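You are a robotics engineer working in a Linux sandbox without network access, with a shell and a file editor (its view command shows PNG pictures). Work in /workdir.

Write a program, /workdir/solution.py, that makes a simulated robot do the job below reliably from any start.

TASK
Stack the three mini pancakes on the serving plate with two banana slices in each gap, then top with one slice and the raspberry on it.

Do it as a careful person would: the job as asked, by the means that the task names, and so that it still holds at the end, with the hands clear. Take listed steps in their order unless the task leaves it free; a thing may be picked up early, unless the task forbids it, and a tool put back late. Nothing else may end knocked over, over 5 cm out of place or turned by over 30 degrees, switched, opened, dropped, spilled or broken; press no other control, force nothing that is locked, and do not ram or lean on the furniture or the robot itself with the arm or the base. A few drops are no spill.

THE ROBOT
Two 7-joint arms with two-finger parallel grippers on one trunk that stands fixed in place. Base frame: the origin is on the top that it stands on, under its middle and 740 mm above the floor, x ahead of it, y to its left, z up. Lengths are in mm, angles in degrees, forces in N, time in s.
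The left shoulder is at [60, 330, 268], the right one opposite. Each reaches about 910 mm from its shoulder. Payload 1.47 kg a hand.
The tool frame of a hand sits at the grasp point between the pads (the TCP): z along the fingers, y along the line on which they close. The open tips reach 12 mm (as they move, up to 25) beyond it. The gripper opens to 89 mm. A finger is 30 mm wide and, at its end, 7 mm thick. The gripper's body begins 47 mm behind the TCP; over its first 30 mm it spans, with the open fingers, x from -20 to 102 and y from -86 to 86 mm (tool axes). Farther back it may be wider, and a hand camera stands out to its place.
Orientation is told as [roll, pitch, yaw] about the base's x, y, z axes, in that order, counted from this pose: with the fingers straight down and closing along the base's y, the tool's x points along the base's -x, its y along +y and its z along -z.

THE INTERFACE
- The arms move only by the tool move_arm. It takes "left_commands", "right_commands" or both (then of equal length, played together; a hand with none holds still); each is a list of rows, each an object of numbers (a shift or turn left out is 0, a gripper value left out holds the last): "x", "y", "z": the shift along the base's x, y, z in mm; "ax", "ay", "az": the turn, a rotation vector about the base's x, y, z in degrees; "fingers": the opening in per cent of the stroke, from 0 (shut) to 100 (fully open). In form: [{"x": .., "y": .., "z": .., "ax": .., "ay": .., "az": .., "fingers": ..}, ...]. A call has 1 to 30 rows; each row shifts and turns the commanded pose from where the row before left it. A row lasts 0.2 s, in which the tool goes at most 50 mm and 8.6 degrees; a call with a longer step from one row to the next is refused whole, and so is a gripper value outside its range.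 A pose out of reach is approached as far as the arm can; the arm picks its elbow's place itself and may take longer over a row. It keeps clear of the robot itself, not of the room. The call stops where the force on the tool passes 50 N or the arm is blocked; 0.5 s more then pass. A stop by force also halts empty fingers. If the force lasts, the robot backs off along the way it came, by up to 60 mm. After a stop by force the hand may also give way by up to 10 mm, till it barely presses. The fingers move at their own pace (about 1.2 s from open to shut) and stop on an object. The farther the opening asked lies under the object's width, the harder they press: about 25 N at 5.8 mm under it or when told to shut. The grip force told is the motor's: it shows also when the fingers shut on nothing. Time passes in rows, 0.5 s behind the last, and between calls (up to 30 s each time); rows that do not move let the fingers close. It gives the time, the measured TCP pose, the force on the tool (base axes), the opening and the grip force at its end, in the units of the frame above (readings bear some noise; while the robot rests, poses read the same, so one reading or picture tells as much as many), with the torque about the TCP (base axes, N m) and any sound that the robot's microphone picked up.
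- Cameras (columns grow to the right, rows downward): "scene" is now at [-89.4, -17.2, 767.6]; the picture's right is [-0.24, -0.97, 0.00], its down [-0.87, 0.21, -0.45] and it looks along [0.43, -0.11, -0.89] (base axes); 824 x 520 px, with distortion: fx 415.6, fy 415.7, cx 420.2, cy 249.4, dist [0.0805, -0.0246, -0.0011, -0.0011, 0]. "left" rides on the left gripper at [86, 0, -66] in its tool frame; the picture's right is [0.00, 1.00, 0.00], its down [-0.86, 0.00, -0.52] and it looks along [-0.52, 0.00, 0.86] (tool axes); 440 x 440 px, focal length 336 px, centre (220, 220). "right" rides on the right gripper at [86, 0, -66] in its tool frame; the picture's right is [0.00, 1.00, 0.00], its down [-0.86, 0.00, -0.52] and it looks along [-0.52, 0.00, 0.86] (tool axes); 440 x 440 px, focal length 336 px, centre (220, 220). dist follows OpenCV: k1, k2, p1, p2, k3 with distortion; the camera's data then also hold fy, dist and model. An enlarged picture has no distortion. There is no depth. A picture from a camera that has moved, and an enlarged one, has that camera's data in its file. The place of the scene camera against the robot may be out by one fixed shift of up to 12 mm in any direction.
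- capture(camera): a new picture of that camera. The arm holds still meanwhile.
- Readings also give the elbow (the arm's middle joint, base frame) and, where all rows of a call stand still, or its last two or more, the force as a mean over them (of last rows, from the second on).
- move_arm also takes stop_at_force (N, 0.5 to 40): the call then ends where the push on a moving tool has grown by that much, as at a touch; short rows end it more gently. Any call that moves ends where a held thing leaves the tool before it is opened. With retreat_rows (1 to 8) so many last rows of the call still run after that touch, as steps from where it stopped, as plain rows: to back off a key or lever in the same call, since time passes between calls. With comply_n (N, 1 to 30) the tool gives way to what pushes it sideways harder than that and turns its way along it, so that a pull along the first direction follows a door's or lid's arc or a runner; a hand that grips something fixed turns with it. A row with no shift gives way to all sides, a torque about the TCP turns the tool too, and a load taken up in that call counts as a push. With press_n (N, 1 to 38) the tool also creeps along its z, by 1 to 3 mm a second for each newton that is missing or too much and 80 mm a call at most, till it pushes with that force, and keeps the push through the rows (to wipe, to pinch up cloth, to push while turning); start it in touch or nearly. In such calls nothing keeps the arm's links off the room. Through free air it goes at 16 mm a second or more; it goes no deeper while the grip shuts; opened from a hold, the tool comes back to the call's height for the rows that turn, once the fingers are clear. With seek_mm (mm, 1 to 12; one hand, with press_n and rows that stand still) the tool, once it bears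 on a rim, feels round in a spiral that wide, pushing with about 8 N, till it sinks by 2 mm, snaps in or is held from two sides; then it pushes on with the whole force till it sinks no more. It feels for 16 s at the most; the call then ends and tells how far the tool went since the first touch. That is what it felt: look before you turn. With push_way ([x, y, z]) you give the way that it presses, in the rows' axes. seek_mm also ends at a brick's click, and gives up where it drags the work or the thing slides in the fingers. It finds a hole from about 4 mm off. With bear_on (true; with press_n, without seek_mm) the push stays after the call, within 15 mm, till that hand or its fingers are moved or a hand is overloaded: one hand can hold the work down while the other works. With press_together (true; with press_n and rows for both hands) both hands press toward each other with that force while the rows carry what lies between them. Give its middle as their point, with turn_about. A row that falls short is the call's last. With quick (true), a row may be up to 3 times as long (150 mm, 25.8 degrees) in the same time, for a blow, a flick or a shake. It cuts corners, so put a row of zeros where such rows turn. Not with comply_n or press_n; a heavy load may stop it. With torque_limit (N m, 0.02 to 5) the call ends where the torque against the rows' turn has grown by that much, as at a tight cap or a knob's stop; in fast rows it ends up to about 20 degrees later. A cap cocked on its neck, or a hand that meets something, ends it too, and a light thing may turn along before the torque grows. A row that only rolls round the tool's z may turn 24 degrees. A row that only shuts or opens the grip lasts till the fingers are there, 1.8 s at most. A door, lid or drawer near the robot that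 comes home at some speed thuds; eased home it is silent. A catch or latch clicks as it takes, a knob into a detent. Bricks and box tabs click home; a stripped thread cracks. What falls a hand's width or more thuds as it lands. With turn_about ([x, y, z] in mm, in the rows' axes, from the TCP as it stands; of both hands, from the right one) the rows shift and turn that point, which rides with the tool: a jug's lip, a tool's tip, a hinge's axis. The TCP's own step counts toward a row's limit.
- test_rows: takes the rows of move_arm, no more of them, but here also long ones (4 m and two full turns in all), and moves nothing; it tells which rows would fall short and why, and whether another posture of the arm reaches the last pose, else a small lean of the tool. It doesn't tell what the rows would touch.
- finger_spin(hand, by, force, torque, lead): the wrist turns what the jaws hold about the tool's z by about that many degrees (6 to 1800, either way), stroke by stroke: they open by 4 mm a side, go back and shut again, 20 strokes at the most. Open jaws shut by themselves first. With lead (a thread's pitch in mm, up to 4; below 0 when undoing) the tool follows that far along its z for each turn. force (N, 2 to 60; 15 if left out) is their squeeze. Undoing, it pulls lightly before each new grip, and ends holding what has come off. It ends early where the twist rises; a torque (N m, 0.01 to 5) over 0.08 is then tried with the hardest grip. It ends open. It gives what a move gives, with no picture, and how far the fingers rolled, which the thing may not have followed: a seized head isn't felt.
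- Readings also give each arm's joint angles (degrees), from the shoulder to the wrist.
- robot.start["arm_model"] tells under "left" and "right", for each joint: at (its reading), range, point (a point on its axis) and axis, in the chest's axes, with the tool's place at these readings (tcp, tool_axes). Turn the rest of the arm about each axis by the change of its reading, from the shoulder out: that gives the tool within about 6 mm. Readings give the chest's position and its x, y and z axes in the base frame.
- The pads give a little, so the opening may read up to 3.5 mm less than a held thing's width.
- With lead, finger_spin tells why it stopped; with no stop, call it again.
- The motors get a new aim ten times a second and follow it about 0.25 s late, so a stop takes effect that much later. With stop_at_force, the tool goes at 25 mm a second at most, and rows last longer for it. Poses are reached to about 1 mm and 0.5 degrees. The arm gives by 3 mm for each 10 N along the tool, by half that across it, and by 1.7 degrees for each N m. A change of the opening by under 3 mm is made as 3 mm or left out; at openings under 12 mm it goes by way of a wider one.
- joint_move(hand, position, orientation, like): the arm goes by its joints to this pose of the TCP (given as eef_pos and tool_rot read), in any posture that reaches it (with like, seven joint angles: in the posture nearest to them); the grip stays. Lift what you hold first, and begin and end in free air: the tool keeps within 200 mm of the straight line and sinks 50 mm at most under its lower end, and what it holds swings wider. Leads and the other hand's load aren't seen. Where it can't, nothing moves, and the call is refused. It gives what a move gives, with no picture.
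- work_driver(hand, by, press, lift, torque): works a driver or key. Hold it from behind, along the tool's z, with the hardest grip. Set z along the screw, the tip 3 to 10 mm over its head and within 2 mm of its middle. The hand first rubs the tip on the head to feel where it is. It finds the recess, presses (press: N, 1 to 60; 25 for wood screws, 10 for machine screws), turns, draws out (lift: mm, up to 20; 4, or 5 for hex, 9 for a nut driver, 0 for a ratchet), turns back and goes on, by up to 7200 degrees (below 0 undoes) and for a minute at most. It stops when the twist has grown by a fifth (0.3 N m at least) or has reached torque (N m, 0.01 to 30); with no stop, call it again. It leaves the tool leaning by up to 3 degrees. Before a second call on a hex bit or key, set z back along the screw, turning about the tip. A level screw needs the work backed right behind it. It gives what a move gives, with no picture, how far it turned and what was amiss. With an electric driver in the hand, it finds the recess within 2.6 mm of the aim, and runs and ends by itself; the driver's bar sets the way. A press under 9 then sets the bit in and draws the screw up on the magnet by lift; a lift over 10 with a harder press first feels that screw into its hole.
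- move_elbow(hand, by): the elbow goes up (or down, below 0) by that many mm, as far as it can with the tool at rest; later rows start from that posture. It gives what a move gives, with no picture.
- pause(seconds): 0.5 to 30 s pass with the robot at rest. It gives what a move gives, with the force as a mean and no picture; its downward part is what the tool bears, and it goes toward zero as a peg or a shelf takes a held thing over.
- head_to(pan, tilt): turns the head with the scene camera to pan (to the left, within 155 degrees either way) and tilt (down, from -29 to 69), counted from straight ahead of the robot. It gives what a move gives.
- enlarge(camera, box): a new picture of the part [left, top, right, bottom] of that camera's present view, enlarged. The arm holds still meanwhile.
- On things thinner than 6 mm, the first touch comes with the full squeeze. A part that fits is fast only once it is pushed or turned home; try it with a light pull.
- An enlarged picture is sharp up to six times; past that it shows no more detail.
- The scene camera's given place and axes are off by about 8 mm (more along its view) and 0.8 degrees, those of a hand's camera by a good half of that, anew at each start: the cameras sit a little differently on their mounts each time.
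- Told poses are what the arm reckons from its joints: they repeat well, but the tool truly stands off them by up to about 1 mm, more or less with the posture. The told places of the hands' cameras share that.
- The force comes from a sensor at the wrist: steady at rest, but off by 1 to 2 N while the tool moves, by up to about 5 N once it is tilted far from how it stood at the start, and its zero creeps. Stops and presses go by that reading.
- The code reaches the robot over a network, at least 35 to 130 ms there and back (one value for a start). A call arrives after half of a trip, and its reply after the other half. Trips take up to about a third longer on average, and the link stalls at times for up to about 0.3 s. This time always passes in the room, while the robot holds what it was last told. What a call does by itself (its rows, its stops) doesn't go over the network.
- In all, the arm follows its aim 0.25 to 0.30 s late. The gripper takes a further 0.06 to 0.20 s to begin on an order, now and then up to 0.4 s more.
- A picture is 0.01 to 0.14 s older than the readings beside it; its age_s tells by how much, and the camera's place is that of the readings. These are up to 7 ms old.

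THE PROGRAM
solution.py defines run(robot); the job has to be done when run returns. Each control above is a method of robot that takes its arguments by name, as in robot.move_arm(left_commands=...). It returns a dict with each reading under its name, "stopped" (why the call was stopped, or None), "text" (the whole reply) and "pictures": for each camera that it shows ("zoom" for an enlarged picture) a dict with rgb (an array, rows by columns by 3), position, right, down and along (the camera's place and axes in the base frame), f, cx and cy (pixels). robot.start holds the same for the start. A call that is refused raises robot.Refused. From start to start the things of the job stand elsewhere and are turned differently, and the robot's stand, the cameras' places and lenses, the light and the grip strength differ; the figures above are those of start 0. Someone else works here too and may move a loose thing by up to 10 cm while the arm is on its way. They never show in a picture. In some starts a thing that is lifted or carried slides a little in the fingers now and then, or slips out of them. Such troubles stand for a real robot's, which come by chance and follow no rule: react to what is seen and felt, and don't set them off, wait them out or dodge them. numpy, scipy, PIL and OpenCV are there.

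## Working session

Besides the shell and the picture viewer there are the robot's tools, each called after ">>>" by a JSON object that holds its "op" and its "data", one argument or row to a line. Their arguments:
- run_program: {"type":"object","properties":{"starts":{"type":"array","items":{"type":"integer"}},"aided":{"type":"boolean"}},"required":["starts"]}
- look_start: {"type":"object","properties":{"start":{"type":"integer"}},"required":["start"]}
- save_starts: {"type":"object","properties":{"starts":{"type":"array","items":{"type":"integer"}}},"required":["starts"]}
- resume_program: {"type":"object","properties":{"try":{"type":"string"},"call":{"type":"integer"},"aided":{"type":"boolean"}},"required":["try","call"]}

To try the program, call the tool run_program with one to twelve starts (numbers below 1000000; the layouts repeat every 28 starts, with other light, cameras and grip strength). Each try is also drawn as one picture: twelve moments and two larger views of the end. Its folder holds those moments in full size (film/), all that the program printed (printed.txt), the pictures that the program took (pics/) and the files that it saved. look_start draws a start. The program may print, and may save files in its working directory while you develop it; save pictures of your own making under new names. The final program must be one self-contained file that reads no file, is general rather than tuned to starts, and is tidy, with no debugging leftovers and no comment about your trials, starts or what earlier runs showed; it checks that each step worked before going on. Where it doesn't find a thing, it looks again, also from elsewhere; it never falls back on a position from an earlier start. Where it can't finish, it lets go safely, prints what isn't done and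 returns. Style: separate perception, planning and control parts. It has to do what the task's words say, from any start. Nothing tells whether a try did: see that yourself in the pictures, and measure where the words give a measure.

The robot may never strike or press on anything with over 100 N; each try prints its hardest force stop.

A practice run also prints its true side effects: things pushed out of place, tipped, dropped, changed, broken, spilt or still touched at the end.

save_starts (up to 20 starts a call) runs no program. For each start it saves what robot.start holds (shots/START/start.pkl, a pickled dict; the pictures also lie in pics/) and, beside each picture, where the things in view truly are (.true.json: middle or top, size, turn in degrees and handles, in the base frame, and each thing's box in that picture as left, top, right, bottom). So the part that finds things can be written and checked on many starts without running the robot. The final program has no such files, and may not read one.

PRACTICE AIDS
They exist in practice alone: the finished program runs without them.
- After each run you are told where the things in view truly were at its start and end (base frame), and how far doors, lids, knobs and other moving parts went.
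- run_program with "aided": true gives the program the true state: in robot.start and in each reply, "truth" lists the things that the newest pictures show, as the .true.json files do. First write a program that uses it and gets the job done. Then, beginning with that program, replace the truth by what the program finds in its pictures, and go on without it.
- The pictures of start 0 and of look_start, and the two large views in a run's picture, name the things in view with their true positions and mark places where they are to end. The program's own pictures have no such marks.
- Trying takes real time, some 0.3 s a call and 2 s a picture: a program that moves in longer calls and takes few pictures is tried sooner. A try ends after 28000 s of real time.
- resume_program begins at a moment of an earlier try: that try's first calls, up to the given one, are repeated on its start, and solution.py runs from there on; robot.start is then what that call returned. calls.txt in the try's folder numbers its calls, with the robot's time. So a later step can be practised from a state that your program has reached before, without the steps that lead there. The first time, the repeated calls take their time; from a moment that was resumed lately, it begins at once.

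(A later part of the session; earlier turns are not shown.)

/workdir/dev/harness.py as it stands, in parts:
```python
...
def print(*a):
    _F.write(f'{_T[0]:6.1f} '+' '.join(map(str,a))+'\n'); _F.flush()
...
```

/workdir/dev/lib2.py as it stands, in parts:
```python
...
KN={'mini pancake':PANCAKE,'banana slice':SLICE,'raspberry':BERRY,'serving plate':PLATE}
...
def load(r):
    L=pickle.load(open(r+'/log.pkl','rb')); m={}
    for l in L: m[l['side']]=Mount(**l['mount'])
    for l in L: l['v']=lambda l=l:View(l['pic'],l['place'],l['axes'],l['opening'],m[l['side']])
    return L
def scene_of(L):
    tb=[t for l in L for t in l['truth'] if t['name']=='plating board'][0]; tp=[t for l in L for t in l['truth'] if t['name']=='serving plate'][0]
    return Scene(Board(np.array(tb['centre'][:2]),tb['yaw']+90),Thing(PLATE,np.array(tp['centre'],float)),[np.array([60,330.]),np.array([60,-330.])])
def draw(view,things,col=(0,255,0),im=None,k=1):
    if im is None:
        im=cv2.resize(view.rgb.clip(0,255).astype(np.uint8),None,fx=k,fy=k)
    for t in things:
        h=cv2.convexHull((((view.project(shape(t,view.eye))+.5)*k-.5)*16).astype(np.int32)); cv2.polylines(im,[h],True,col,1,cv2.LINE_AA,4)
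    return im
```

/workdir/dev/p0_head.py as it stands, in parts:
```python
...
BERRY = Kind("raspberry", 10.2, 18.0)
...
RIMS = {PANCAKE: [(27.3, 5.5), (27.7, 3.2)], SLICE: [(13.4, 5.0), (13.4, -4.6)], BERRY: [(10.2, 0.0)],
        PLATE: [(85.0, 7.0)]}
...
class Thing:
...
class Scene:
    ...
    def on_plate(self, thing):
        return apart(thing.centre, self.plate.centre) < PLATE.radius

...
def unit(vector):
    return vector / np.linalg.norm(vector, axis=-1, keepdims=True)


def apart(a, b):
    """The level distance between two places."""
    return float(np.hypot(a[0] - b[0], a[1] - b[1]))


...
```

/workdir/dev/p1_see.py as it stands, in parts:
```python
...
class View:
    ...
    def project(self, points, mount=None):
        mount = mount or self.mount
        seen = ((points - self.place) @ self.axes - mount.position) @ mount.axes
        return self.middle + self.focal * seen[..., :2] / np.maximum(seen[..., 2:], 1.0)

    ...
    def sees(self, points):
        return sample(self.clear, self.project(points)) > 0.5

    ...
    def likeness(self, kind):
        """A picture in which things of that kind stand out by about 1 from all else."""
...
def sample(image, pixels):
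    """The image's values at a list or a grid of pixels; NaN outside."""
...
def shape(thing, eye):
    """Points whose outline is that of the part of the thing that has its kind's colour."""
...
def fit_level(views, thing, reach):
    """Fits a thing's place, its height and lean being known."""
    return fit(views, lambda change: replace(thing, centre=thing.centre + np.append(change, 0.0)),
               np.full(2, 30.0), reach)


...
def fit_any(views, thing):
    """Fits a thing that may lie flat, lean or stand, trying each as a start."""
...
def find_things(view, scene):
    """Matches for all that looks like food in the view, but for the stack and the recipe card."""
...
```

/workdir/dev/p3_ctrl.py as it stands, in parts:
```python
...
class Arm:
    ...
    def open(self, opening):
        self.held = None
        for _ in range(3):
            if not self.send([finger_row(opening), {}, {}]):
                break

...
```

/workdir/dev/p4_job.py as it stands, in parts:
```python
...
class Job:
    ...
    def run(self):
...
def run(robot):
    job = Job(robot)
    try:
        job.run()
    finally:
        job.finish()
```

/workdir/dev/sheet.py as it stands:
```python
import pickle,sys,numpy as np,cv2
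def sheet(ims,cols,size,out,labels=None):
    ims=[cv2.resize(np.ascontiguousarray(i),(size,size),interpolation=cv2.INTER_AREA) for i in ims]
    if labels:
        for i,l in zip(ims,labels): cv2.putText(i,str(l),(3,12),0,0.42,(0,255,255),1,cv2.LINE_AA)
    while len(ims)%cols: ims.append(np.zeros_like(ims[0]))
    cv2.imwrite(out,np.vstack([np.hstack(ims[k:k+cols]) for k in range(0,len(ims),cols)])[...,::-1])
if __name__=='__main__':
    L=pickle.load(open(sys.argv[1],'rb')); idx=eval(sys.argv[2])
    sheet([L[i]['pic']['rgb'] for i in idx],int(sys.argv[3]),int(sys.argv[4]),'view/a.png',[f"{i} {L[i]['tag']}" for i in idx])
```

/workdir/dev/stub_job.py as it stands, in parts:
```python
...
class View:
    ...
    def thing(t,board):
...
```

```bash
cd /workdir && cat dev/p4_job.py; cat dev/harness.py; cat brief.sh
```

```text
# ======================================================================================
# The job
# ======================================================================================

# Sweeps over the table, as (x, y's to either side of the middle, z, the camera's turn to the outside, tilt).
SWEEPS = [(320, (60, 250, 440), 320, 0, -15), (310, (90, 270, 470), 280, 35, -5), (330, (40, 220, 420), 350, -30, 0)]
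# Looks at one point, as (the hand's twist against the arm, its tilt, the camera's distance).
CALIBRATION_LOOKS = [(0, -15, 330), (-80, -5, 250), (-30, 15, 250), (0, -15, 190), (80, -5, 250), (40, 0, 190)]
TOP_LOOK = (0, -15, 220)
SIDE_LOOKS = [(-60, 5, 180), (60, 5, 180)]
PLATE_VIEW_HEIGHT = 140.0   # from here on, the plate's rim shows round a held thing
MOST_STEPS = 90


class Job:
    """Builds the stack one thing at a time, and looks at the result of each step."""

    def __init__(self, robot):
        self.arms = [Arm(robot, side) for side in ("left", "right")]
        self.scene = None
        self.sweeps = cycle(SWEEPS)
        self.pair_line = 0.0
        self.stack_checked = True
        self.expected = False

    @property
    def target(self):
        return next_target(self.scene, self.pair_line)

    def run(self):
        for _ in range(MOST_STEPS):
            try:
                if self.scene is None:
                    self.prepare()
                elif self.arm.held:
                    self.set_aside()
                elif not self.stack_checked:
                    self.inspect()
                elif self.target:
                    self.advance()
                else:
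                    break
            except Setback as setback:
                print(f"Looking again: {setback}.")

    def finish(self):
        """Lets go, clears the hands and tells how far the job is."""
        for action in [self.let_go] + [arm.park for arm in self.arms]:
            try:
                action()
            except Setback as setback:
                print(f"While clearing the hands: {setback}.")
        if self.scene is None:
            print("Not done: the board and the plate weren't found, and nothing is stacked.")
        elif self.target:
            lacking = ", ".join(f"{self.scene.missing(kind)} x {kind.name}" for kind in (PANCAKE, SLICE, BERRY))
            print(f"Not done: the stack still lacks {lacking}.")
        else:
            print("Done: the stack is complete.")

    # ---- looking

    def use(self, arm):
        """Makes room for the arm, and straightens it if it has wound itself up."""
        arm.raise_elbow()
        for other in self.arms:
            if other is not arm or other.swivel > 60.0:
                other.park()
        self.arm = arm

    def sweep(self):
        """Views of the whole table, each time from other places; as a list for each arm."""
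        x, ys, z, turn, tilt = next(self.sweeps)
        middle = self.scene.board.centre[1] if self.scene else 0.0
        ys = sorted((middle + side * y for y in ys for side in (-1, 1)), key=abs)
        views = {}
        for arm in self.arms:
            self.use(arm)
            poses = [Pose(np.array([x, y, z], float), turn * arm.outward, tilt) for y in ys if y * arm.outward >= 0]
            views[arm] = [view for view in (self.look_from([pose]) for pose in poses) if view]
        return views

    def look_from(self, poses):
        """A view from the first of the poses that the arm reaches, if any."""
        for pose in poses:
            way = over_the_top(self.arm.pose, pose)
            if self.arm.reaches(way):
                self.arm.move(*way, opening=STROKE)
                return self.arm.look()
        return None

    def look_at(self, point, looks):
        views = [self.look_from(view_options(self.scene, self.arm.base, point, *look)[:10]) for look in looks]
        if not any(views):
            raise Setback(f"the {self.arm.side} hand gets no view of the place")
        return [view for view in views if view]

    def prepare(self):
        """Finds the plate, sets both cameras right by it, and finds the board and the food."""
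        for arm in self.arms:
            arm.withdraw()
        swept = self.sweep()
        views = sum(swept.values(), [])
        plate = find_plate(views)
        if plate is None:
            raise Setback("the plate isn't in view")
        for arm in self.arms[::-1]:
            self.use(arm)
            mount, match = calibrate(self.look_at(plate.centre + UP * PLATE.height / 2, CALIBRATION_LOOKS), plate)
            if match.support < 0.75:
                raise Setback(f"the {arm.side} camera's views of the plate don't agree")
            arm.mount, plate = mount, match.thing
            for view in swept[arm]:
                view.mount = mount
        board = find_board(views)
        if board is None:
            raise Setback("the board isn't in view")
        self.scene = Scene(board, plate, [arm.base for arm in self.arms])
        take_in(self.scene, views)
        self.pair_line = pair_direction(self.scene)

    def search(self, kind):
        """Looks over the whole table for a thing of that kind."""
        take_in(self.scene, sum(self.sweep().values(), []))
        if next_thing(self.scene, kind) is None:
            self.stack_checked = False
            raise Setback(f"no {kind.name} is in view")

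    def examine(self, thing):
        """Looks at a thing from close by. Gives it as it truly lies, or what lies on it, and a view from above."""
        scene = self.scene
        for _ in range(3):
            aim = thing.centre
            views = self.look_at(aim, [TOP_LOOK])
            take_in(scene, views)
            near = [other for other in scene.loose if other.kind is thing.kind and apart(other.centre, aim) < 120.0]
            if not near:
                raise Setback(f"the {thing.kind.name} is no longer there")
            thing = min(near, key=lambda other: apart(other.centre, aim))
            if apart(thing.centre, aim) < 35.0:
                break
        if lies_plainly(views[0], scene, thing):
            return thing, views[0]
        views += self.look_at(thing.centre, SIDE_LOOKS)
        heap = [thing] + scene.touching(thing, -4.0)
        found = [match.thing for match in (locate(views, scene, other) for other in heap) if match.support >= 0.55]
        scene.loose = [other for other in scene.loose if other not in heap] + found
        if not found:
            raise Setback(f"what looked like a {thing.kind.name} doesn't from close by")
        return max(found, key=lambda other: other.centre[2]), views[0]

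    def inspect(self):
        """Looks at the plate and the stack, and at what lies round them."""
        scene = self.scene
        self.use(self.arm)
        for _ in range(3):
            aim = (self.target if self.target else scene.stacked[-1]).centre
            views = self.look_at(aim, [TOP_LOOK])
            moved = follow_plate(scene, views)
            if moved is None:
                moved = follow_plate(scene, sum(self.sweep().values(), []))
            if moved is None:
                raise Setback("the plate isn't in view")
            if moved < 10.0:
                break
        views += self.look_at(aim, SIDE_LOOKS[:1])
        review_stack(scene, views, self.target if self.expected else None)
        take_in(scene, views[:1])
        self.stack_checked, self.expected = True, False

    # ---- moving things

    def advance(self):
        """Brings the next thing onto the stack. What leans or is in the way is laid on a free place instead."""
        scene, target = self.scene, self.target
        if next_thing(scene, target.kind) is None:
            self.search(target.kind)
        thing = next_thing(scene, target.kind)
        try:
            self.use(best_arm(scene, self.arms, thing, target))
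            thing, view = self.examine(thing)
            ready = thing.kind is target.kind and thing.lean == 0 and not scene.on_plate(thing)
            transfer = ready and self.plan(thing, target)
            self.take(transfer or self.plan_aside(thing), thing, view)
        except Setback:
            scene.troubles.append(thing.centre)
            raise
        if transfer:
            self.stack()

    def plan(self, thing, target):
        """A way to bring the thing to the target that an arm reaches; after trouble, another one."""
        options = transfers(self.scene, self.arms, thing, target)
        skipped = 5 * self.scene.trouble(thing) % max(len(options), 1)
        for transfer in options[skipped:] + options[:skipped]:
            self.use(transfer.arm)
            above = viewing_pose(transfer.place, in_hand(thing, transfer.pick))
            if self.arm.reaches(over_the_top(self.arm.pose, transfer.pick)
                                + [transfer.pick.shifted(UP * LIFT), above, transfer.place]):
                return transfer
        return None

    def plan_aside(self, thing):
        transfer = self.plan(thing, free_spot(self.scene, thing, self.scene.posts))
        if transfer is None:
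            self.scene.wanted_free += [other.centre for other in self.scene.touching(thing, 25.0)]
            raise Setback(f"the hand can't get at the {thing.kind.name}")
        return transfer

    def take(self, transfer, thing, top_view):
        arm, scene, opening = self.arm, self.scene, approach_opening(thing.kind)
        arm.move(*over_the_top(arm.pose, transfer.pick.shifted(UP * HOVER)), opening=opening)
        view = arm.look()
        if not still_there(view, thing):
            raise Setback(f"the {thing.kind.name} isn't where it was")
        thing.centre = fit_level([top_view, view], thing, 4.0).thing.centre
        pick = grasp_pose(thing, transfer.pick.azimuth, transfer.pick.tilt)
        arm.settle(pick.shifted(UP * (thing.top - thing.bottom + 6.0)))
        if arm.lower(pick) > 2.5:
            raise Setback(f"the fingers met something beside the {thing.kind.name}")
        if not still_there(arm.look(), thing):
            raise Setback(f"the {thing.kind.name} isn't between the fingers")
        if not arm.grip(thing.kind):
            arm.open(opening)
            raise Setback(f"the fingers don't feel the {thing.kind.name}")
        arm.held = in_hand(thing, arm.pose)
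        scene.loose.remove(thing)
        self.stack_checked = False
        self.carry(lambda: [pick.shifted(UP * LIFT)], 15.0)

    def carry(self, way, step):
        """Moves the held thing along `way()`, and makes sure that it is still held. Gives the view there."""
        for _ in range(3):
            try:
                self.arm.move(*way(), step=step)
            except Setback:
                self.check_hold()
            else:
                return self.check_hold()
        raise Setback(f"the {self.arm.side} arm doesn't get on")

    def check_hold(self):
        arm = self.arm
        view, kind = arm.look(), arm.held.kind
        if fit_held(view, arm.held).support < 0.55 and arm.grip_force(4) < FELT_FORCE:
            below = lying(kind, arm.pose.place, BOARD_TOP)
            arm.open(approach_opening(kind))
            self.scene.loose.append(below)
            take_in(self.scene, self.look_at(below.centre, [TOP_LOOK]))
            raise Setback(f"the {kind.name} isn't in the hand")
        return view

    def bring(self, target, height=0.0):
        """Carries the held thing to where the camera sees the target. Gives the placing pose and the view."""
        arm = self.arm
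        for _, place in place_options(self.scene, arm.base, arm.held, target)[:12]:
            above = viewing_pose(place, arm.held, height)
            if arm.reaches([above, place]):
                return place, self.carry(
                    lambda: skimming(self.scene, [arm.pose] + arm.path([above], 25.0), arm.held), 35.0)
        raise Setback(f"the hand can't get the {arm.held.kind.name} to its place")

    def set_down(self, place):
        arm = self.arm
        self.carry(lambda: [place.shifted(UP * (HOVER + 10))], 20.0)
        arm.settle(place.shifted(UP * 14.0))
        arm.lower(place)
        arm.open(arm.held.kind.width + 8.0)
        arm.move(place.shifted(UP * (HOVER + 10)), step=20.0)

    def stack(self):
        """Sets the held thing onto the stack, once the camera shows that where it should be."""
        scene, arm = self.scene, self.arm
        self.expected = True
        for _ in range(3):
            place, view = self.bring(self.target, 0.0 if scene.layers else PLATE_VIEW_HEIGHT)
            if not sits_as_taken(view, arm.held):
                raise Setback(f"the {arm.held.kind.name} has slid in the fingers")
            if any(still_there(view, thing) for thing in scene.stacked[:-4:-1] or [scene.plate]):
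                return self.set_down(place)
            _, view = self.bring(self.target, PLATE_VIEW_HEIGHT + 100.0)
            if (follow_plate(scene, [view]) or 0.0) <= 3.0:
                break
        raise Setback("the stack isn't as it was")

    def set_aside(self):
        """Lays the held thing flat on a free place of the board."""
        arm = self.arm
        self.expected = False
        target = free_spot(self.scene, carried(arm.held, arm.pose), [arm.base])
        try:
            self.set_down(self.bring(target)[0])
            self.scene.loose.append(target)
        finally:
            self.let_go()

    def let_go(self):
        """Lowers what the hand still holds till it touches something, and opens."""
        arm = self.arm
        if arm.held:
            thing = carried(arm.held, arm.pose)
            arm.lower(arm.pose.shifted(UP * (float(self.scene.ground(thing.centre)) + SET_GAP - thing.bottom)))
            arm.open(approach_opening(thing.kind))


def run(robot):
    job = Job(robot)
    try:
        job.run()
    finally:
        job.finish()


# ---- development harness (not part of the final program)
import pickle, time, traceback
_LOG=[]; _F=open('log.txt','w'); _T=[0]; _TRUTH=[None]; _STACK=[]
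np.set_printoptions(precision=1,suppress=True)
def print(*a):
    _F.write(f'{_T[0]:6.1f} '+' '.join(map(str,a))+'\n'); _F.flush()
_call=Arm.call; _N=[0]
def call(self,control,**k):
    r=_call(self,control,**k); _N[0]+=1
    _T[0]=r.get('time_s',_T[0]) or _T[0]
    if control=='capture':
        _TRUTH[0]=r.get('truth')
        _LOG.append(dict(pic=r['pictures'][self.side],place=self.pose.place,axes=self.axes,opening=self.read('opening'),truth=r.get('truth'),side=self.side,tag='/'.join(_STACK),mount=vars(self.mount).copy(),n=_N[0]))
    if control in('joint_move','move_elbow'): print('  ',control,self.read('elbow'),r[self.side+'_elbow'],np.array(r[self.side+'_eef_pos'])-self.pose.place,self.side,self.read('joint angles'),'->',r[self.side+'_joint angles'],r['stopped'])
    if control=='test_rows' and 'fall short' in r['text']: print('   unreachable',self.side,'/'.join(_STACK))
    if r.get('stopped'): print('   STOP',r['stopped'][:90],'/'.join(_STACK))
    return r
Arm.call=call
def _near(th):
    if not _TRUTH[0]: return ''
    n={'pancake':'mini pancake','plate':'serving plate'}.get(th.kind.name,th.kind.name)
    c=[t for t in _TRUTH[0] if t['name']==n]
    if not c: return 'true none'
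    t=min(c,key=lambda t:np.linalg.norm(t['centre']-th.centre)); return f"err {th.centre-t['centre']} tilt {t['tilt']}"
def _s(x):
    if isinstance(x,Thing): return f'<{x.kind.name[:3]} {x.centre} lean {x.lean:.0f} {_near(x)}>'
    if isinstance(x,Match): return f'{_s(x.thing)} sup {x.support:.2f}'
    if isinstance(x,Transfer): return f'{x.arm.side} cost {x.cost:.1f} pick {x.pick.azimuth:.0f}/{x.pick.tilt:.0f} place {x.place.azimuth:.0f}/{x.place.tilt:.0f}'
    if isinstance(x,(tuple,list)): return '('+', '.join(_s(y) for y in x if not isinstance(y,(View,Mount)))+')'
    if isinstance(x,float): return f'{x:.2f}'
    return '' if isinstance(x,View) else str(x)
def _wrap(owner,name,show):
    f=owner[name] if isinstance(owner,dict) else getattr(owner,name)
    def g(*a,**k):
        _STACK.append(name)
        try: r=f(*a,**k)
        finally: _STACK.pop()
        if show: print('  ',name,show(r,*a))
        return r
    if isinstance(owner,dict): owner[name]=g
    else: setattr(owner,name,g)
_G=globals(); _R=lambda r,*a:_s(r)
for _n in ('sweep','search','advance','take','stack','set_aside','check_hold','bring'): _wrap(Job,_n,None)
_wrap(Job,'examine',_R); _wrap(Job,'plan',_R)
_wrap(Job,'prepare',lambda r,j:f'{j.scene.board} '+_s(j.scene.plate)+' '+' '.join(f'{t.kind.name[:3]}{t.centre}' for t in j.scene.loose))
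_wrap(Job,'inspect',lambda r,j:f'#{_N[0]} img {len(_LOG)} stacked {len(j.scene.stacked)} loose {len(j.scene.loose)} top '+_s(j.scene.layers[-1:]))
_wrap(Job,'set_down',lambda r,j,p:f"{j.arm.read('joint angles')}")
_wrap(Job,'take',lambda r,j,*a:f"#{_N[0]} {j.arm.read('joint angles')}")
_wrap(_G,'calibrate',lambda r,v,p:f'{len(v)} views {_s(r[1])} {r[0].position} white {r[0].white*100}')
_wrap(_G,'locate',_R); _wrap(_G,'follow_plate',lambda r,s,v:_s(r) if r is None or r>1.5 else 'ok')
def _held(r,v,h):
    d=v.axes.T@(r.thing.centre-v.place)-h.centre; p=np.degrees(np.arccos(min(1,abs(r.thing.normal@v.axes@h.normal))))
    return f'img {len(_LOG)-1} sup {r.support:.2f} slide {d} pitch {p:.0f} believed '+_near(Thing(h.kind,v.place+v.axes@h.centre))
_wrap(_G,'fit_held',_held)
_st=still_there
def still_there(v,t):
    r=_st(v,t); m=fit_level([v],t,8.0)
    if not r or m.support<.7 or apart(m.thing.centre,t.centre)>2.5: print('   still_there',r,'img',len(_LOG)-1,_STACK[-1],t.kind.name,f'{m.support:.2f}',m.thing.centre-t.centre,_near(t))
    return r
_rv=review_stack
def review_stack(s,v,e):
    if e: m=fit_level(v,e,12.0); print('   placed?',e.kind.name,f'{m.support:.2f}',m.thing.centre-e.centre)
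    return _rv(s,v,e)
_fl=Arm.feel; _TR=[]
def feel(self,o):
    r=_fl(self,o); _TR.append(round(r,2) if r is not None else ('EV',self.read('finger_force'),self.read('opening'))); return r
Arm.feel=feel
def _gr(r,a,k):
    t=list(_TR); _TR.clear(); return f"{k.name} {r} {t} {a.read('opening')}"
_wrap(Arm,'grip',_gr)
_wrap(Arm,'lower',lambda r,a,g:f"{r:.1f} {a.read('force')}")
_run=run
def run(robot):
    try: _run(robot)
    except Exception: print(traceback.format_exc()); raise
    finally: pickle.dump(_LOG,open('log.pkl','wb'))
#!/bin/sh
# brief.sh RUNGLOB : the notable lines of the logs
for d in /workdir/runs/$1; do echo "== $d"; python3 - $d/log.txt <<'P'
import sys,re
last=None; n=0
for l in open(sys.argv[1]):
    l=l.rstrip()
    if 'fit_held' in l:
        m=re.search(r'sup ([\d.]+) slide \[\s*(\S+)\s+(\S+).*?pitch (\d+)',l)
        if float(m[1])>=.7 and abs(float(m[2]))<2.5 and int(m[4])<8: continue
    elif ' lower ' in l:
        if float(l.split()[2])<1.8: continue
    elif ' grip ' in l:
        if 'EV' not in l and 'True' in l: continue
    elif 'placed?' in l:
        m=re.search(r' ([\d.]+) \[\s*(\S+)\s+(\S+)',l)
        if float(m[1])>=.75 and max(abs(float(m[2])),abs(float(m[3])))<2.5: continue
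    elif any(k in l for k in ('follow_plate ok',' take #','set_down [',' inspect #',' examine (',' plan left',' plan right',' prepare Board')): continue
    elif 'still_there' in l and ' stack ' in l and 'True' in l: continue
    k=l[7:]
    if k==last: n+=1; continue
    if n: print('      (x%d)'%(n+1)); n=0
    last=k; print(l[:190])
P
done
```

```bash
cd /workdir && ./brief.sh '023_start18' | head -120; ls runs/023_start18 runs/023_start18/film | head -40
```

```text
== /workdir/runs/023_start18
  52.3    calibrate 6 views <pla [ 245.  -161.4   21. ] lean 0 err [-0.  -1.4  0. ] tilt 0> sup 0.92 [ 91.4   1.9 -66.2] white [-0.8  0.8 -0. ]
  65.7    unreachable left prepare
  76.2    calibrate 6 views <pla [ 244.9 -160.    21. ] lean 0 err [-0.1  0.   0. ] tilt 0> sup 0.99 [ 77.3   2.4 -56.8] white [ 0.6  0.6 -1.2]
 179.5    follow_plate 1.51
 193.2    locate <ban [ 317.1 -354.4   19. ] lean 0 err [-0.9 -0.4  0. ] tilt 0> sup 0.85
 235.5    still_there False img 45 take pancake 0.00 [0. 0. 0.] err [18.5 55.2 -0.5] tilt 0
 235.5 Looking again: the pancake isn't where it was.
 246.4    locate <pan [181.3 307.8  19.5] lean 0 err [ 0.3 -0.2 -0.5] tilt 0> sup 0.94
 362.3    locate <ban [ 272.1 -517.    19. ] lean 0 err [0.1 1.  0. ] tilt 0> sup 0.92
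 475.3 Looking again: the banana slice is no longer there.
      (x2)
 484.5    move_elbow [50.0, 142.0, 499.0] [86.2, 167.1, 516.1] [0.2 0.3 0.1] left [-73.9, -32.3, 126.2, 105.8, 38.0, 43.8, -24.7] -> [-88.2, -25.0, 143.9, 107.2, 22.9, 38.8, -15.3] None
 493.4    joint_move [-146.0, 460.1, 439.0] [-14.1, 242.8, 543.1] [ 0.5 -0.4  0.2] left [-157.1, 61.1, 130.8, 137.7, -41.9, 91.8, 42.4] -> [-49.7, -32.7, 0.1, 141.4, -0.5, 71.4, 0.8] None
 520.4 Looking again: the banana slice is no longer there.
      (x2)
 559.1    locate <ban [ 328.7 -542.    12.6] lean 90 err [ 0.7  1.  -0.4] tilt 90> sup 0.94
 589.0 Looking again: the hand can't get the banana slice to its place.
 627.3 Looking again: the banana slice is no longer there.
 627.3 Looking again: the left hand gets no view of the place.
      (x66)
 634.0 Not done: the stack still lacks 0 x pancake, 1 x banana slice, 1 x raspberry.
runs/023_start18:
calls.txt
film
film.png
log.pkl
log.txt
pics
printed.txt
solution.py

runs/023_start18/film:
00_0s.png
01_27s.png
02_62s.png
03_87s.png
04_110s.png
05_157s.png
06_198s.png
07_274s.png
08_340s.png
09_421s.png
10_587s.png
11_634s.png
```

```bash
cd /workdir && cat dev/lib2.py dev/show.py; cat dev/t6.py; ls dev dev/old runs | head -150
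```

```text
import sys,time,pickle,glob; sys.path.insert(0,'/workdir/dev')
from sheet import sheet
for p in ('p0_head','p1_see','p2_plan'): exec(compile(open(f'/workdir/dev/{p}.py').read(),p,'exec'),globals())
KN={'mini pancake':PANCAKE,'banana slice':SLICE,'raspberry':BERRY,'serving plate':PLATE}
np.set_printoptions(precision=1,suppress=True)
def load(r):
    L=pickle.load(open(r+'/log.pkl','rb')); m={}
    for l in L: m[l['side']]=Mount(**l['mount'])
    for l in L: l['v']=lambda l=l:View(l['pic'],l['place'],l['axes'],l['opening'],m[l['side']])
    return L
def scene_of(L):
    tb=[t for l in L for t in l['truth'] if t['name']=='plating board'][0]; tp=[t for l in L for t in l['truth'] if t['name']=='serving plate'][0]
    return Scene(Board(np.array(tb['centre'][:2]),tb['yaw']+90),Thing(PLATE,np.array(tp['centre'],float)),[np.array([60,330.]),np.array([60,-330.])])
def draw(view,things,col=(0,255,0),im=None,k=1):
    if im is None:
        im=cv2.resize(view.rgb.clip(0,255).astype(np.uint8),None,fx=k,fy=k)
    for t in things:
        h=cv2.convexHull((((view.project(shape(t,view.eye))+.5)*k-.5)*16).astype(np.int32)); cv2.polylines(im,[h],True,col,1,cv2.LINE_AA,4)
    return im
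import sys,pickle; sys.path.insert(0,'/workdir/dev')
from sheet import sheet
L=pickle.load(open(sys.argv[1]+'/log.pkl','rb')); idx=list(eval(sys.argv[2]))
sheet([L[i]['pic']['rgb'] for i in idx],int(sys.argv[3]),int(sys.argv[4]),'/workdir/view/a.png',[f"{i} {L[i]['side'][0]} {L[i]['tag'][-24:]}" for i in idx])
from lib2 import *
L=load('/workdir/runs/021_start0'); s=scene_of(L)
for i in list(range(6))+list(range(69,95)):
    l=L[i]; t0=time.process_time(); M=find_things(l['v'](),s); out=[]
    for m in M:
        d=min([apart(t['centre'],m.thing.centre) for t in l['truth'] if KN.get(t['name']) is m.thing.kind]+[99])
        if s.on_plate(m.thing): continue
        if d>15 and m.support>.2 or d<15 and m.support<.8: out.append(f"{'FP' if d>15 else 'ok'} {m.thing.kind.name[:3]}{m.thing.centre[:2].round()} {m.support:.2f}")
    print(i,round(time.process_time()-t0,1),len(M),*out)
dev:
an3.py
an4.py
an5.py
data.py
exp_base.py
exp_fast.py
exp_grip.py
exp_grip2.py
exp_grip3.py
exp_grip4.py
exp_grip5.py
exp_grip6.py
exp_pan.py
explib.py
harness.py
lib.py
lib2.py
mont.py
old
p0_head.py
p1_see.py
p2_plan.py
p3_ctrl.py
p4_job.py
sheet.py
show.py
stats.py
stub_job.py
t1.py
t2.py
t3.py
t4.py
t5.py
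t6.py
tint.py

dev/old:
p0_head.py
p1_see.py
p2_plan.py
p3_ctrl.py

runs:
003_start1
004_start1
005_start0
005_start1
006_start0
006_start1
007_start0
008_start0
008_start13
008_start8
009_start0
009_start10
009_start20
009_start8
010_start0
010_start20
010_start8
011_start0
012_start0
013_start0
013_start1
013_start11
013_start13
013_start14
013_start20
013_start21
013_start4
013_start6
013_start8
014_start0
015_start0
015_start11
015_start14
015_start17
015_start19
015_start22
015_start24
015_start25
015_start4
015_start6
016_start0
016_start11
016_start17
016_start20
016_start25
016_start4
016_start6
017_start0
017_start17
017_start20
018_start0
018_start1
018_start17
018_start20
018_start21
018_start25
019_start18
019_start2
019_start5
019_start9
020_start12
020_start15
020_start18
020_start25
020_start3
020_start7
021_start0
021_start12
022_start1
022_start10
022_start13
022_start4
022_start6
022_start8
023_start0
023_start18
023_start5
023_start7
```

```bash
cd /workdir && awk '$1>425' runs/023_start18/log.txt | cut -c1-220 | uniq | head -70; grep prepare runs/023_start18/log.txt | tail -1
```

```text
 426.5    grip pancake True [0.03, 0.07, 0.07, 0.07, 0.57] 57.1
 427.7    fit_held img 77 sup 1.00 slide [-0.  -0.7 -0. ] pitch 2 believed err [-0.7  0.1  0.1] tilt 0
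 427.7    take #394 [33.0, 1.0, 37.0, 144.3, -0.8, 35.1, 0.7]
 430.9    fit_held img 78 sup 0.94 slide [ 0.1 -0.5  0. ] pitch 2 believed err [ 0.7 -0.6 -1.7] tilt 0
 432.2    fit_held img 79 sup 0.94 slide [-0.2 -0.5  0. ] pitch 1 believed err [ 0.  -0.4 -0.3] tilt 0
 436.9    lower 0.2 [0.6, 0.2, -0.1]
 439.7    set_down [24.9, -39.6, 19.9, 167.0, 15.5, 52.2, -11.8]
 441.1    follow_plate ok
 444.1    placed? pancake 0.89 [0.5 0.  0. ]
 444.1    inspect #411 img 82 stacked 7 loose 2 top ((<pan [ 245.3 -159.9   66.5] lean 0 err [ 0.3 -0.9  0.5] tilt 0>))
 475.3 Looking again: the banana slice is no longer there.
 482.8 Looking again: the banana slice is no longer there.
 484.5    move_elbow [50.0, 142.0, 499.0] [86.2, 167.1, 516.1] [0.2 0.3 0.1] left [-73.9, -32.3, 126.2, 105.8, 38.0, 43.8, -24.7] -> [-88.2, -25.0, 143.9, 107.2, 22.9, 38.8, -15.3] None
 493.4    joint_move [-146.0, 460.1, 439.0] [-14.1, 242.8, 543.1] [ 0.5 -0.4  0.2] left [-157.1, 61.1, 130.8, 137.7, -41.9, 91.8, 42.4] -> [-49.7, -32.7, 0.1, 141.4, -0.5, 71.4, 0.8] None
 520.4 Looking again: the banana slice is no longer there.
 523.1 Looking again: the banana slice is no longer there.
 559.1    locate <ban [ 328.7 -542.    12.6] lean 90 err [ 0.7  1.  -0.4] tilt 90> sup 0.94
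 559.1    examine (<ban [ 328.7 -542.    12.6] lean 90 err [ 0.7  1.  -0.4] tilt 90>)
 559.1    plan right cost 15.5 pick -87/0 place 40/-45
 571.0    lower 1.0 [-0.1, 0.1, -0.2]
 581.5    grip banana slice True [0.03, 0.07, 0.37] 26.4
 582.6    fit_held img 109 sup 1.00 slide [-0.  -0.3 -0. ] pitch 2 believed err [ 0.7  1.2 -0. ] tilt 90
 582.6    take #516 [-33.3, -5.4, -6.5, 152.7, -1.2, 32.7, 48.0]
 587.4    lower 1.4 [0.2, 0.4, 0.2]
 589.0 Looking again: the hand can't get the banana slice to its place.
 594.0    follow_plate ok
 597.0    inspect #524 img 112 stacked 7 loose 1 top ((<pan [ 245.2 -159.8   66.5] lean 0 err [ 0.2 -0.8  0.5] tilt 0>))
 627.3 Looking again: the banana slice is no longer there.
 627.3 Looking again: the left hand gets no view of the place.
 634.0 Not done: the stack still lacks 0 x pancake, 1 x banana slice, 1 x raspberry.
  76.2    prepare Board(centre=array([269., -99.]), turn=np.float64(-0.125)) <pla [ 244.9 -160.    21. ] lean 0 err [-0.1  0.   0. ] tilt 0> pan[189.6  22.8  19.5] ban[ 270.  -517.6   19. ] ban[ 252.3 -325.2   19. ] pan[222.3 115.4  19.5] ban[ 219.7 -480.8   19. ] pan[180.2 307.5  19.5] ban[ 317.2 -353.    19. ] ras[ 316.  -432.4   23. ] ban[ 325.8 -546.9    5. ]
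```

View /workdir/runs/023_start18/film.png

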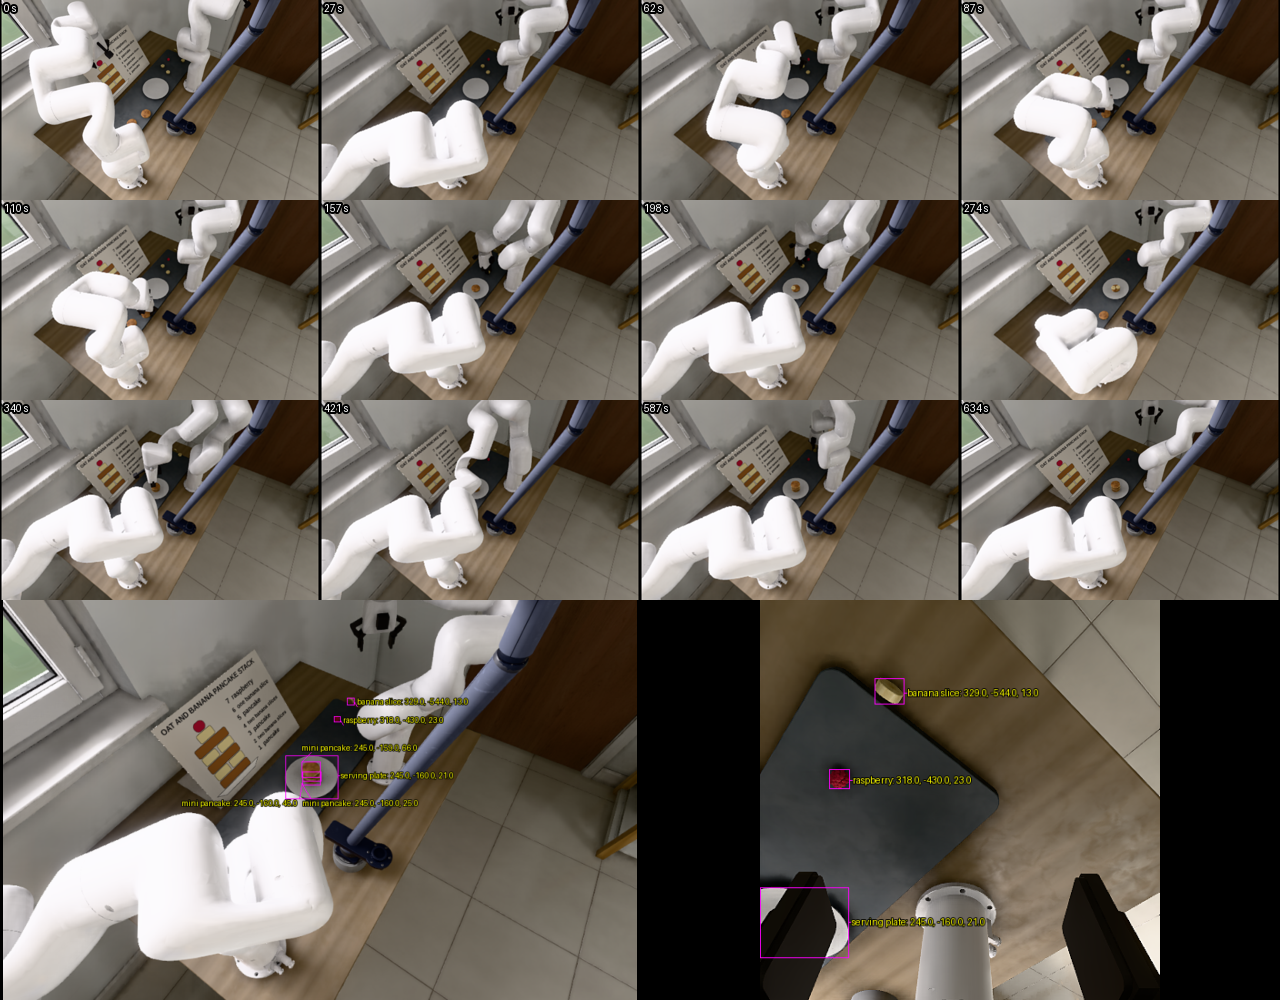

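```bash
cd /workdir && python3 dev/show.py runs/023_start18 "range(82,119)" 8 200; cat > dev/t7.py <<'E'
from lib2 import *
L=load('/workdir/runs/023_start18'); s=scene_of(L)
print(len(L))
for i in list(range(6))+list(range(82,len(L))):
    l=L[i]; M=find_things(l['v'](),s); out=[]
    for m in M:
        d=min([apart(t['centre'],m.thing.centre) for t in l['truth'] if KN.get(t['name']) is m.thing.kind]+[99])
        if s.on_plate(m.thing): continue
        if d>15 and m.support>.2 or d<15 and m.support<.8: out.append(f"{'FP' if d>15 else 'ok'} {m.thing.kind.name[:3]}{m.thing.centre[:2].round()} {m.support:.2f}")
    print(i,l['side'][0],l['tag'][-16:],len(M),*out)
E
cd dev && python3 t7.py
```

```text
119
0 l prepare/sweep 3 FP ban[ 400. -141.] 0.21
1 l prepare/sweep 4
2 l prepare/sweep 1
3 r prepare/sweep 3
4 r prepare/sweep 7 ok ban[ 316. -356.] 0.78 FP ban[ 196. -550.] 0.48
5 r prepare/sweep 7 FP ban[ 130. -270.] 0.28 ok ban[ 326. -547.] 0.77 ok ras[ 315. -428.] 0.78
82 l nce/search/sweep 9 FP ban[401. -46.] 0.23 FP ban[315. 346.] 0.30
83 l nce/search/sweep 3
84 r nce/search/sweep 5 FP ban[ 54. 469.] 0.56 FP ban[ 55. 467.] 0.62
85 r nce/search/sweep 3
86 r nce/search/sweep 9 ok ban[ 328. -550.] 0.54
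87 r nce/search/sweep 3 ok ban[ 327. -536.] 0.46 ok ras[ 317. -428.] 0.77
88 l advance/examine 4 FP ban[ 392. -228.] 0.88 FP ban[ 391. -227.] 0.88
89 l advance/examine 3 FP ban[ 405. -265.] 0.23
90 l nce/search/sweep 2 FP pan[  1. 483.] 0.48 FP ban[244. 488.] 0.27
91 l nce/search/sweep 0
92 r nce/search/sweep 6 FP ban[ 233. -560.] 0.44 ok ras[ 314. -428.] 0.78
93 r nce/search/sweep 7 FP ban[ 291. -556.] 0.41 FP ban[ 207. -632.] 0.31 FP ban[ 408. -430.] 0.24 ok ras[ 320. -429.] 0.78
94 r nce/search/sweep 6
95 r nce/search/sweep 5 ok ban[ 326. -539.] 0.48 FP ban[ 131. -376.] 0.33 ok ras[ 315. -429.] 0.78
96 r advance/examine 13 FP ban[ 127. -484.] 0.25 FP ban[ 127. -455.] 0.29 FP ban[ 128. -504.] 0.33 FP ban[ 133. -435.] 0.23 FP ban[ 182. -543.] 0.37 ok ban[ 329. -535.] 0.29
97 r advance/examine 4 FP ban[ 132. -666.] 0.24
98 l nce/search/sweep 2 FP ban[175. 348.] 0.30 FP ban[144. 342.] 0.25
99 l nce/search/sweep 1
100 r nce/search/sweep 2
101 r nce/search/sweep 2 ok ras[ 316. -419.] 0.00
102 r nce/search/sweep 5 ok ban[ 325. -545.] 0.73
103 r nce/search/sweep 2 ok ban[ 327. -548.] 0.42
104 r advance/examine 14 FP ban[ 126. -457.] 0.22 FP ban[ 126. -504.] 0.32 FP ban[ 134. -432.] 0.28 FP ban[ 183. -543.] 0.37 ok ban[ 328. -543.] 0.45 ok ras[ 319. -433.] 0.74
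105 r advance/examine 4 ok ban[ 330. -540.] 0.77 ok ras[ 319. -434.] 0.78 ok ras[ 318. -431.] 0.77
106 r advance/examine 8 FP ban[ 289. -667.] 0.22 FP ban[  48. -688.] 0.42 FP ban[ 350. -661.] 0.34 FP ban[ 329. -664.] 0.27 FP ban[  18. -674.] 0.26 ok ban[ 325. -547.] 0.27
107 r dvance/take/take 6 ok ban[ 327. -534.] 0.73 FP ban[ 235. -542.] 0.35
108 r dvance/take/take 7 FP ban[ 329. -527.] 0.75
109 r /take/check_hold 10 FP ban[ 327. -488.] 0.43 FP ban[ 329. -510.] 0.46 FP ban[ 227. -546.] 0.32 FP ban[ 222. -556.] 0.24 ok ras[ 319. -432.] 0.72
110 r inspect 3
111 r inspect 8
112 l nce/search/sweep 9
113 l nce/search/sweep 2
114 r nce/search/sweep 3 FP ban[300. 339.] 0.53
115 r nce/search/sweep 3
116 r nce/search/sweep 11 ok ban[ 329. -551.] 0.56 FP ban[ 211. -545.] 0.27 FP ban[ 141. -538.] 0.24
117 r nce/search/sweep 3 ok ban[ 328. -545.] 0.60
118 l advance/examine 2 FP ban[123. 289.] 0.30
```

View /workdir/view/a.png

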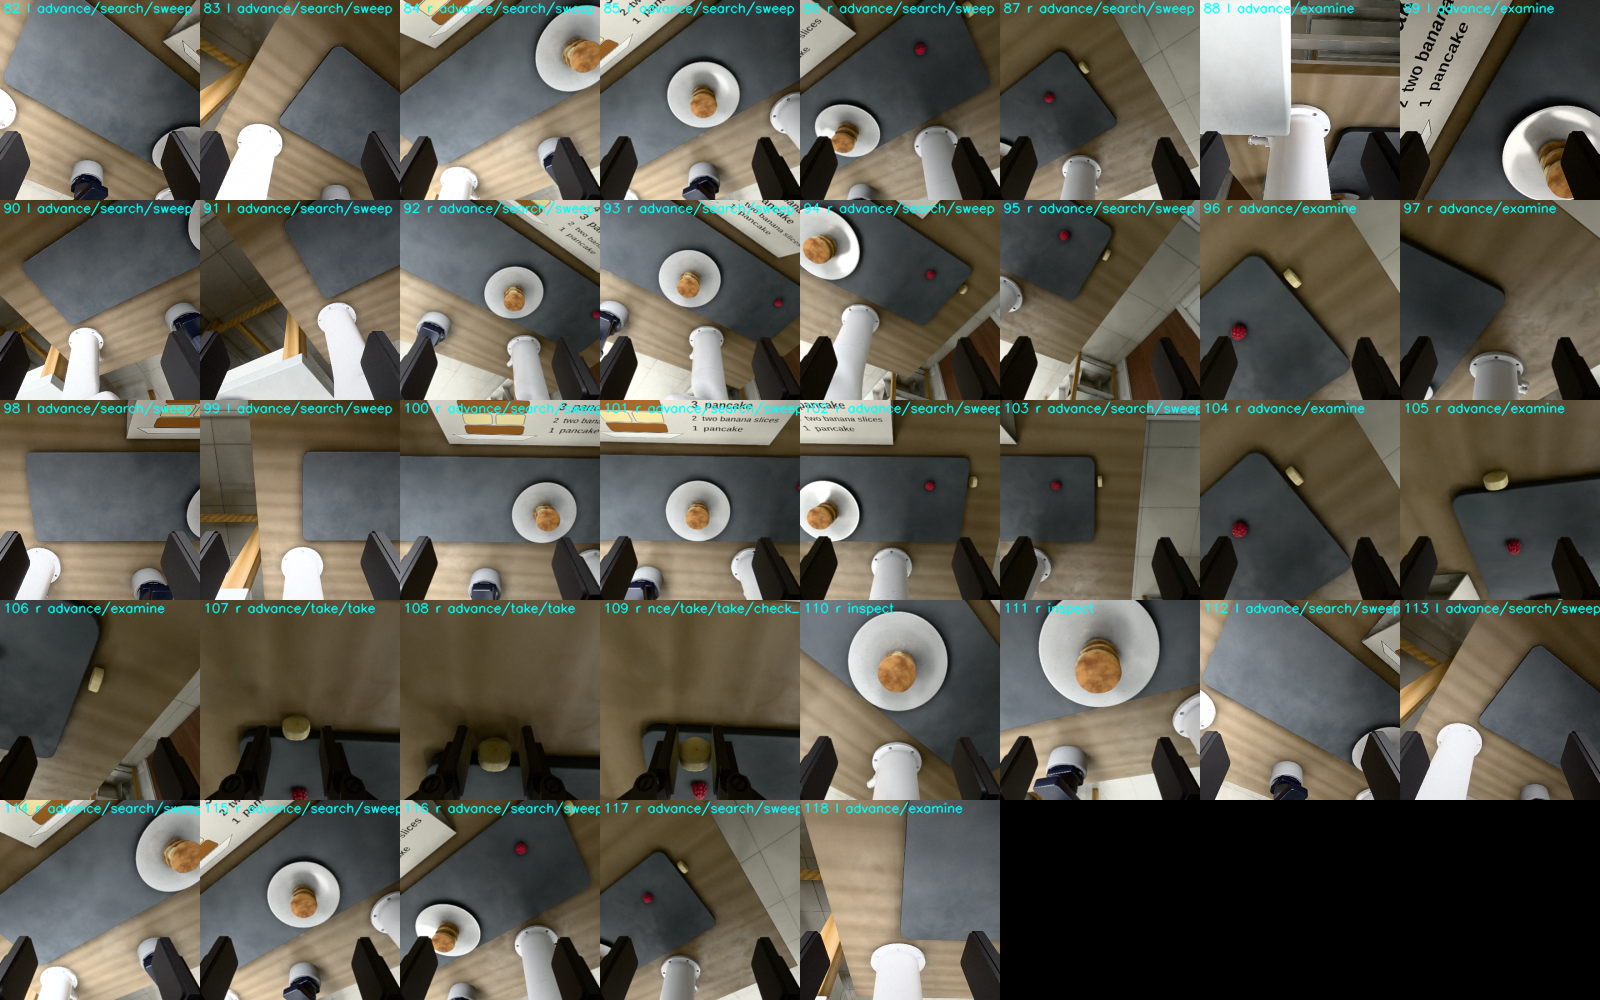

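```bash
cd /workdir/dev && cat > t8.py <<'E'
from lib2 import *
import multiprocessing as mp
def contrast(view,thing):
    pts=shape(thing,view.eye); px=view.project(pts); hull=cv2.convexHull(px.astype(np.float32))[:,0]; c=view.project(thing.centre)
    hull=np.vstack([hull,hull[:1]]); run=np.append(0,np.cumsum(np.linalg.norm(np.diff(hull,axis=0),axis=1)))
    m=np.linspace(0,run[-1],48,endpoint=False); o=np.column_stack([np.interp(m,run,hull[:,k]) for k in (0,1)])
    im=view.likeness(thing.kind); sc=view.focal/np.linalg.norm(thing.centre-view.eye)
    ins=sample(im,c+(o-c)*.5); out=sample(im,o+unit(o-c)*5*sc)
    return np.nanmedian(ins)-np.nanpercentile(out,[50,75])
def work(r):
    L=load(r); s=scene_of(L); R=[]
    for i,l in enumerate(L):
        if not any(k in l['tag'] for k in('sweep','examine')): continue
        v=l['v']()
        for m in find_things(v,s):
            if s.on_plate(m.thing) or m.support<.15: continue
            px=v.project(m.thing.centre); sc=v.focal/np.linalg.norm(m.thing.centre-v.eye)
            c=[(np.linalg.norm(v.project(np.array(t['centre'],float))-px)/sc,t['tilt']) for t in l['truth'] if KN.get(t['name']) is m.thing.kind]
            d,tilt=min(c+[(99,0)])
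            t0=time.process_time()
            a=fit_any([v],m.thing) if m.support<.8 else m
            R.append((r[-12:],i,l['tag'][-7:],m.thing.kind.name[:3],d<15,tilt,m.thing.centre[:2].round(),m.support,a.support,*contrast(v,a.thing),time.process_time()-t0))
    return R
if __name__=='__main__':
    rs=sorted(glob.glob('/workdir/runs/021_*')+glob.glob('/workdir/runs/023_*'))
    R=sum(mp.Pool(2).map(work,rs),[]); pickle.dump(R,open('t8.pkl','wb'))
    for k in('ban','pan','ras'):
        T=[r for r in R if r[3]==k and r[4]]; F=[r for r in R if r[3]==k and not r[4]]
        print(k,len(T),len(F))
        for nm,A in(('T',T),('F',F)):
            if A: print(nm,'\n',np.round(np.percentile([r[7:] for r in A],[0,2,10,50,90,98,100],axis=0).T*100).astype(int))
    for r in R:
        if (r[4] and (r[8]<.7 or r[10]<.5)) or (not r[4] and r[8]>.45 and r[10]>.2): print(*r[:7],*[f'{x:.2f}' for x in r[7:11]])
E
time python3 t8.py
```

```text
ban 149 338
T 
 [[ 23  39  75  90  97  98 100]
 [ 80  81  85  92  98 100 100]
 [ 68 115 141 182 199 205 210]
 [ 32  88 108 173 192 199 202]
 [  0   0   0   0  29  32  33]]
F 
 [[                  15                   15                   17
                    23                   36                   48
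                    88]
 [                   0                   19                   25
                    35                   50                   65
                    88]
 [-9223372036854775808 -9223372036854775808 -9223372036854775808
  -9223372036854775808 -9223372036854775808 -9223372036854775808
  -9223372036854775808]
 [-9223372036854775808 -9223372036854775808 -9223372036854775808
  -9223372036854775808 -9223372036854775808 -9223372036854775808
  -9223372036854775808]
 [                   0                   27                   29
                    31                   33                   34
                    35]]
pan 118 11
T 
 [[ 33  64  73  85  94  97 100]
 [ 80  80  83  94 100 100 100]
 [ 79  88 100 100 100 100 100]
 [ 27  56  88 100 100 100 100]
 [  0   0   0   0  29  31  34]]
F 
 [[ 15  16  22  42  51  52  52]
 [ 29  33  48  53  59  68  71]
 [-52 -52 -52   0  71  78  80]
 [-62 -62 -62   0  20  42  47]
 [ 25  25  26  31  32  32  32]]
ras 74 0
T 
 [[ 71  72  73  78  81  93  95]
 [ 80  80  80  93  98  99 100]
 [100 100 100 100 100 100 100]
 [ 69  75  95 100 100 100 100]
 [  0   0   0   2   2   2   2]]
s/021_start0 2 e/sweep pan True 26 [226. 294.] 0.80 0.80 1.00 0.43
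s/021_start0 89 h/sweep pan True 26 [226. 295.] 0.80 0.80 1.00 0.48
s/023_start0 44 examine ban False 0 [ 157. -122.] 0.22 0.65 0.46 0.20
s/023_start0 98 examine pan False 0 [ 135. -671.] 0.38 0.59 0.80 0.47
s/023_start0 98 examine ban False 0 [ 128. -389.] 0.41 0.57 0.52 0.35
/023_start18 90 h/sweep pan False 0 [  1. 483.] 0.48 0.71 0.38 0.20
/023_start18 106 examine ban False 0 [ 350. -661.] 0.34 0.52 0.35 0.22
s/023_start5 2 e/sweep pan True 24 [339. 294.] 0.80 0.80 0.90 0.27
s/023_start5 95 examine ban True 0 [358. -59.] 0.70 0.94 1.03 0.32/workdir/dev/t8.py:9: RuntimeWarning: All-NaN slice encountered
  return np.nanmedian(ins)-np.nanpercentile(out,[50,75])
/workdir/dev/t8.py:31: RuntimeWarning: invalid value encountered in cast
  if A: print(nm,'\n',np.round(np.percentile([r[7:] for r in A],[0,2,10,50,90,98,100],axis=0).T*100).astype(int))

real	2m5.964s
user	3m48.949s
sys	0m3.779s
```

```bash
cd /workdir/dev && cat > t9.py <<'E'
from lib2 import *
import lib2
C=[]
for r in sorted(glob.glob('/workdir/runs/021_*')+glob.glob('/workdir/runs/023_*')):
    L=load(r)
    for i,l in enumerate(L):
        if not any(k in l['tag'] for k in('sweep','examine','inspect')): continue
        for t in l['truth']:
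            if t['name']=='raspberry':
                v=l['v'](); th=Thing(BERRY,np.array(t['centre'],float))
                if v.sees(shape(th,v.eye)).all() and np.linalg.norm(th.centre-v.eye)<280: C.append((v,th,l['tag'][-7:],t))
print(len(C),C[0][3])
for rad in (8.8,9.2,9.5,9.8,10.2):
    RIMS[BERRY]=[(rad,0.)]
    M=[fit_level([v],th,5.) for v,th,_,_ in C]
    print(rad,np.round(np.percentile([m.support*100 for m in M],[0,10,50,90])),np.percentile([apart(m.thing.centre,c[1].centre) for m,c in zip(M,C)],[50,90,100]))
ims=[]
RIMS[BERRY]=[(10.2,0.)]
for v,th,_,_ in C[::max(len(C)//16,1)][:16]:
    m=fit_level([v],th,5.); im=draw(v,[m.thing],k=4); p=(v.project(th.centre)*4).astype(int); im=np.pad(im,((130,130),(130,130),(0,0)))
    ims.append(np.ascontiguousarray(im[p[1]:p[1]+260,p[0]:p[0]+260]))
sheet(ims,8,180,'/workdir/view/a.png',['']*len(ims))
E
python3 t9.py
```

```text
43 {'name': 'raspberry', 'centre': [269.0, -468.0, 23.0], 'size': [21.0, 20.0, 18.0], 'yaw': 123.0, 'tilt': 0, 'foot_top_z': [14.0, 32.0]}
8.8 [38. 42. 46. 56.] [2.2 3.3 3.7]
9.2 [38. 42. 48. 75.] [1.7 2.7 3.4]
9.5 [44. 46. 50. 92.] [1.4 2.7 3.8]
9.8 [46. 48. 54. 93.] [1.2 2.6 4.4]
10.2 [50. 59. 69. 95.] [1.5 2.9 4.5]
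```

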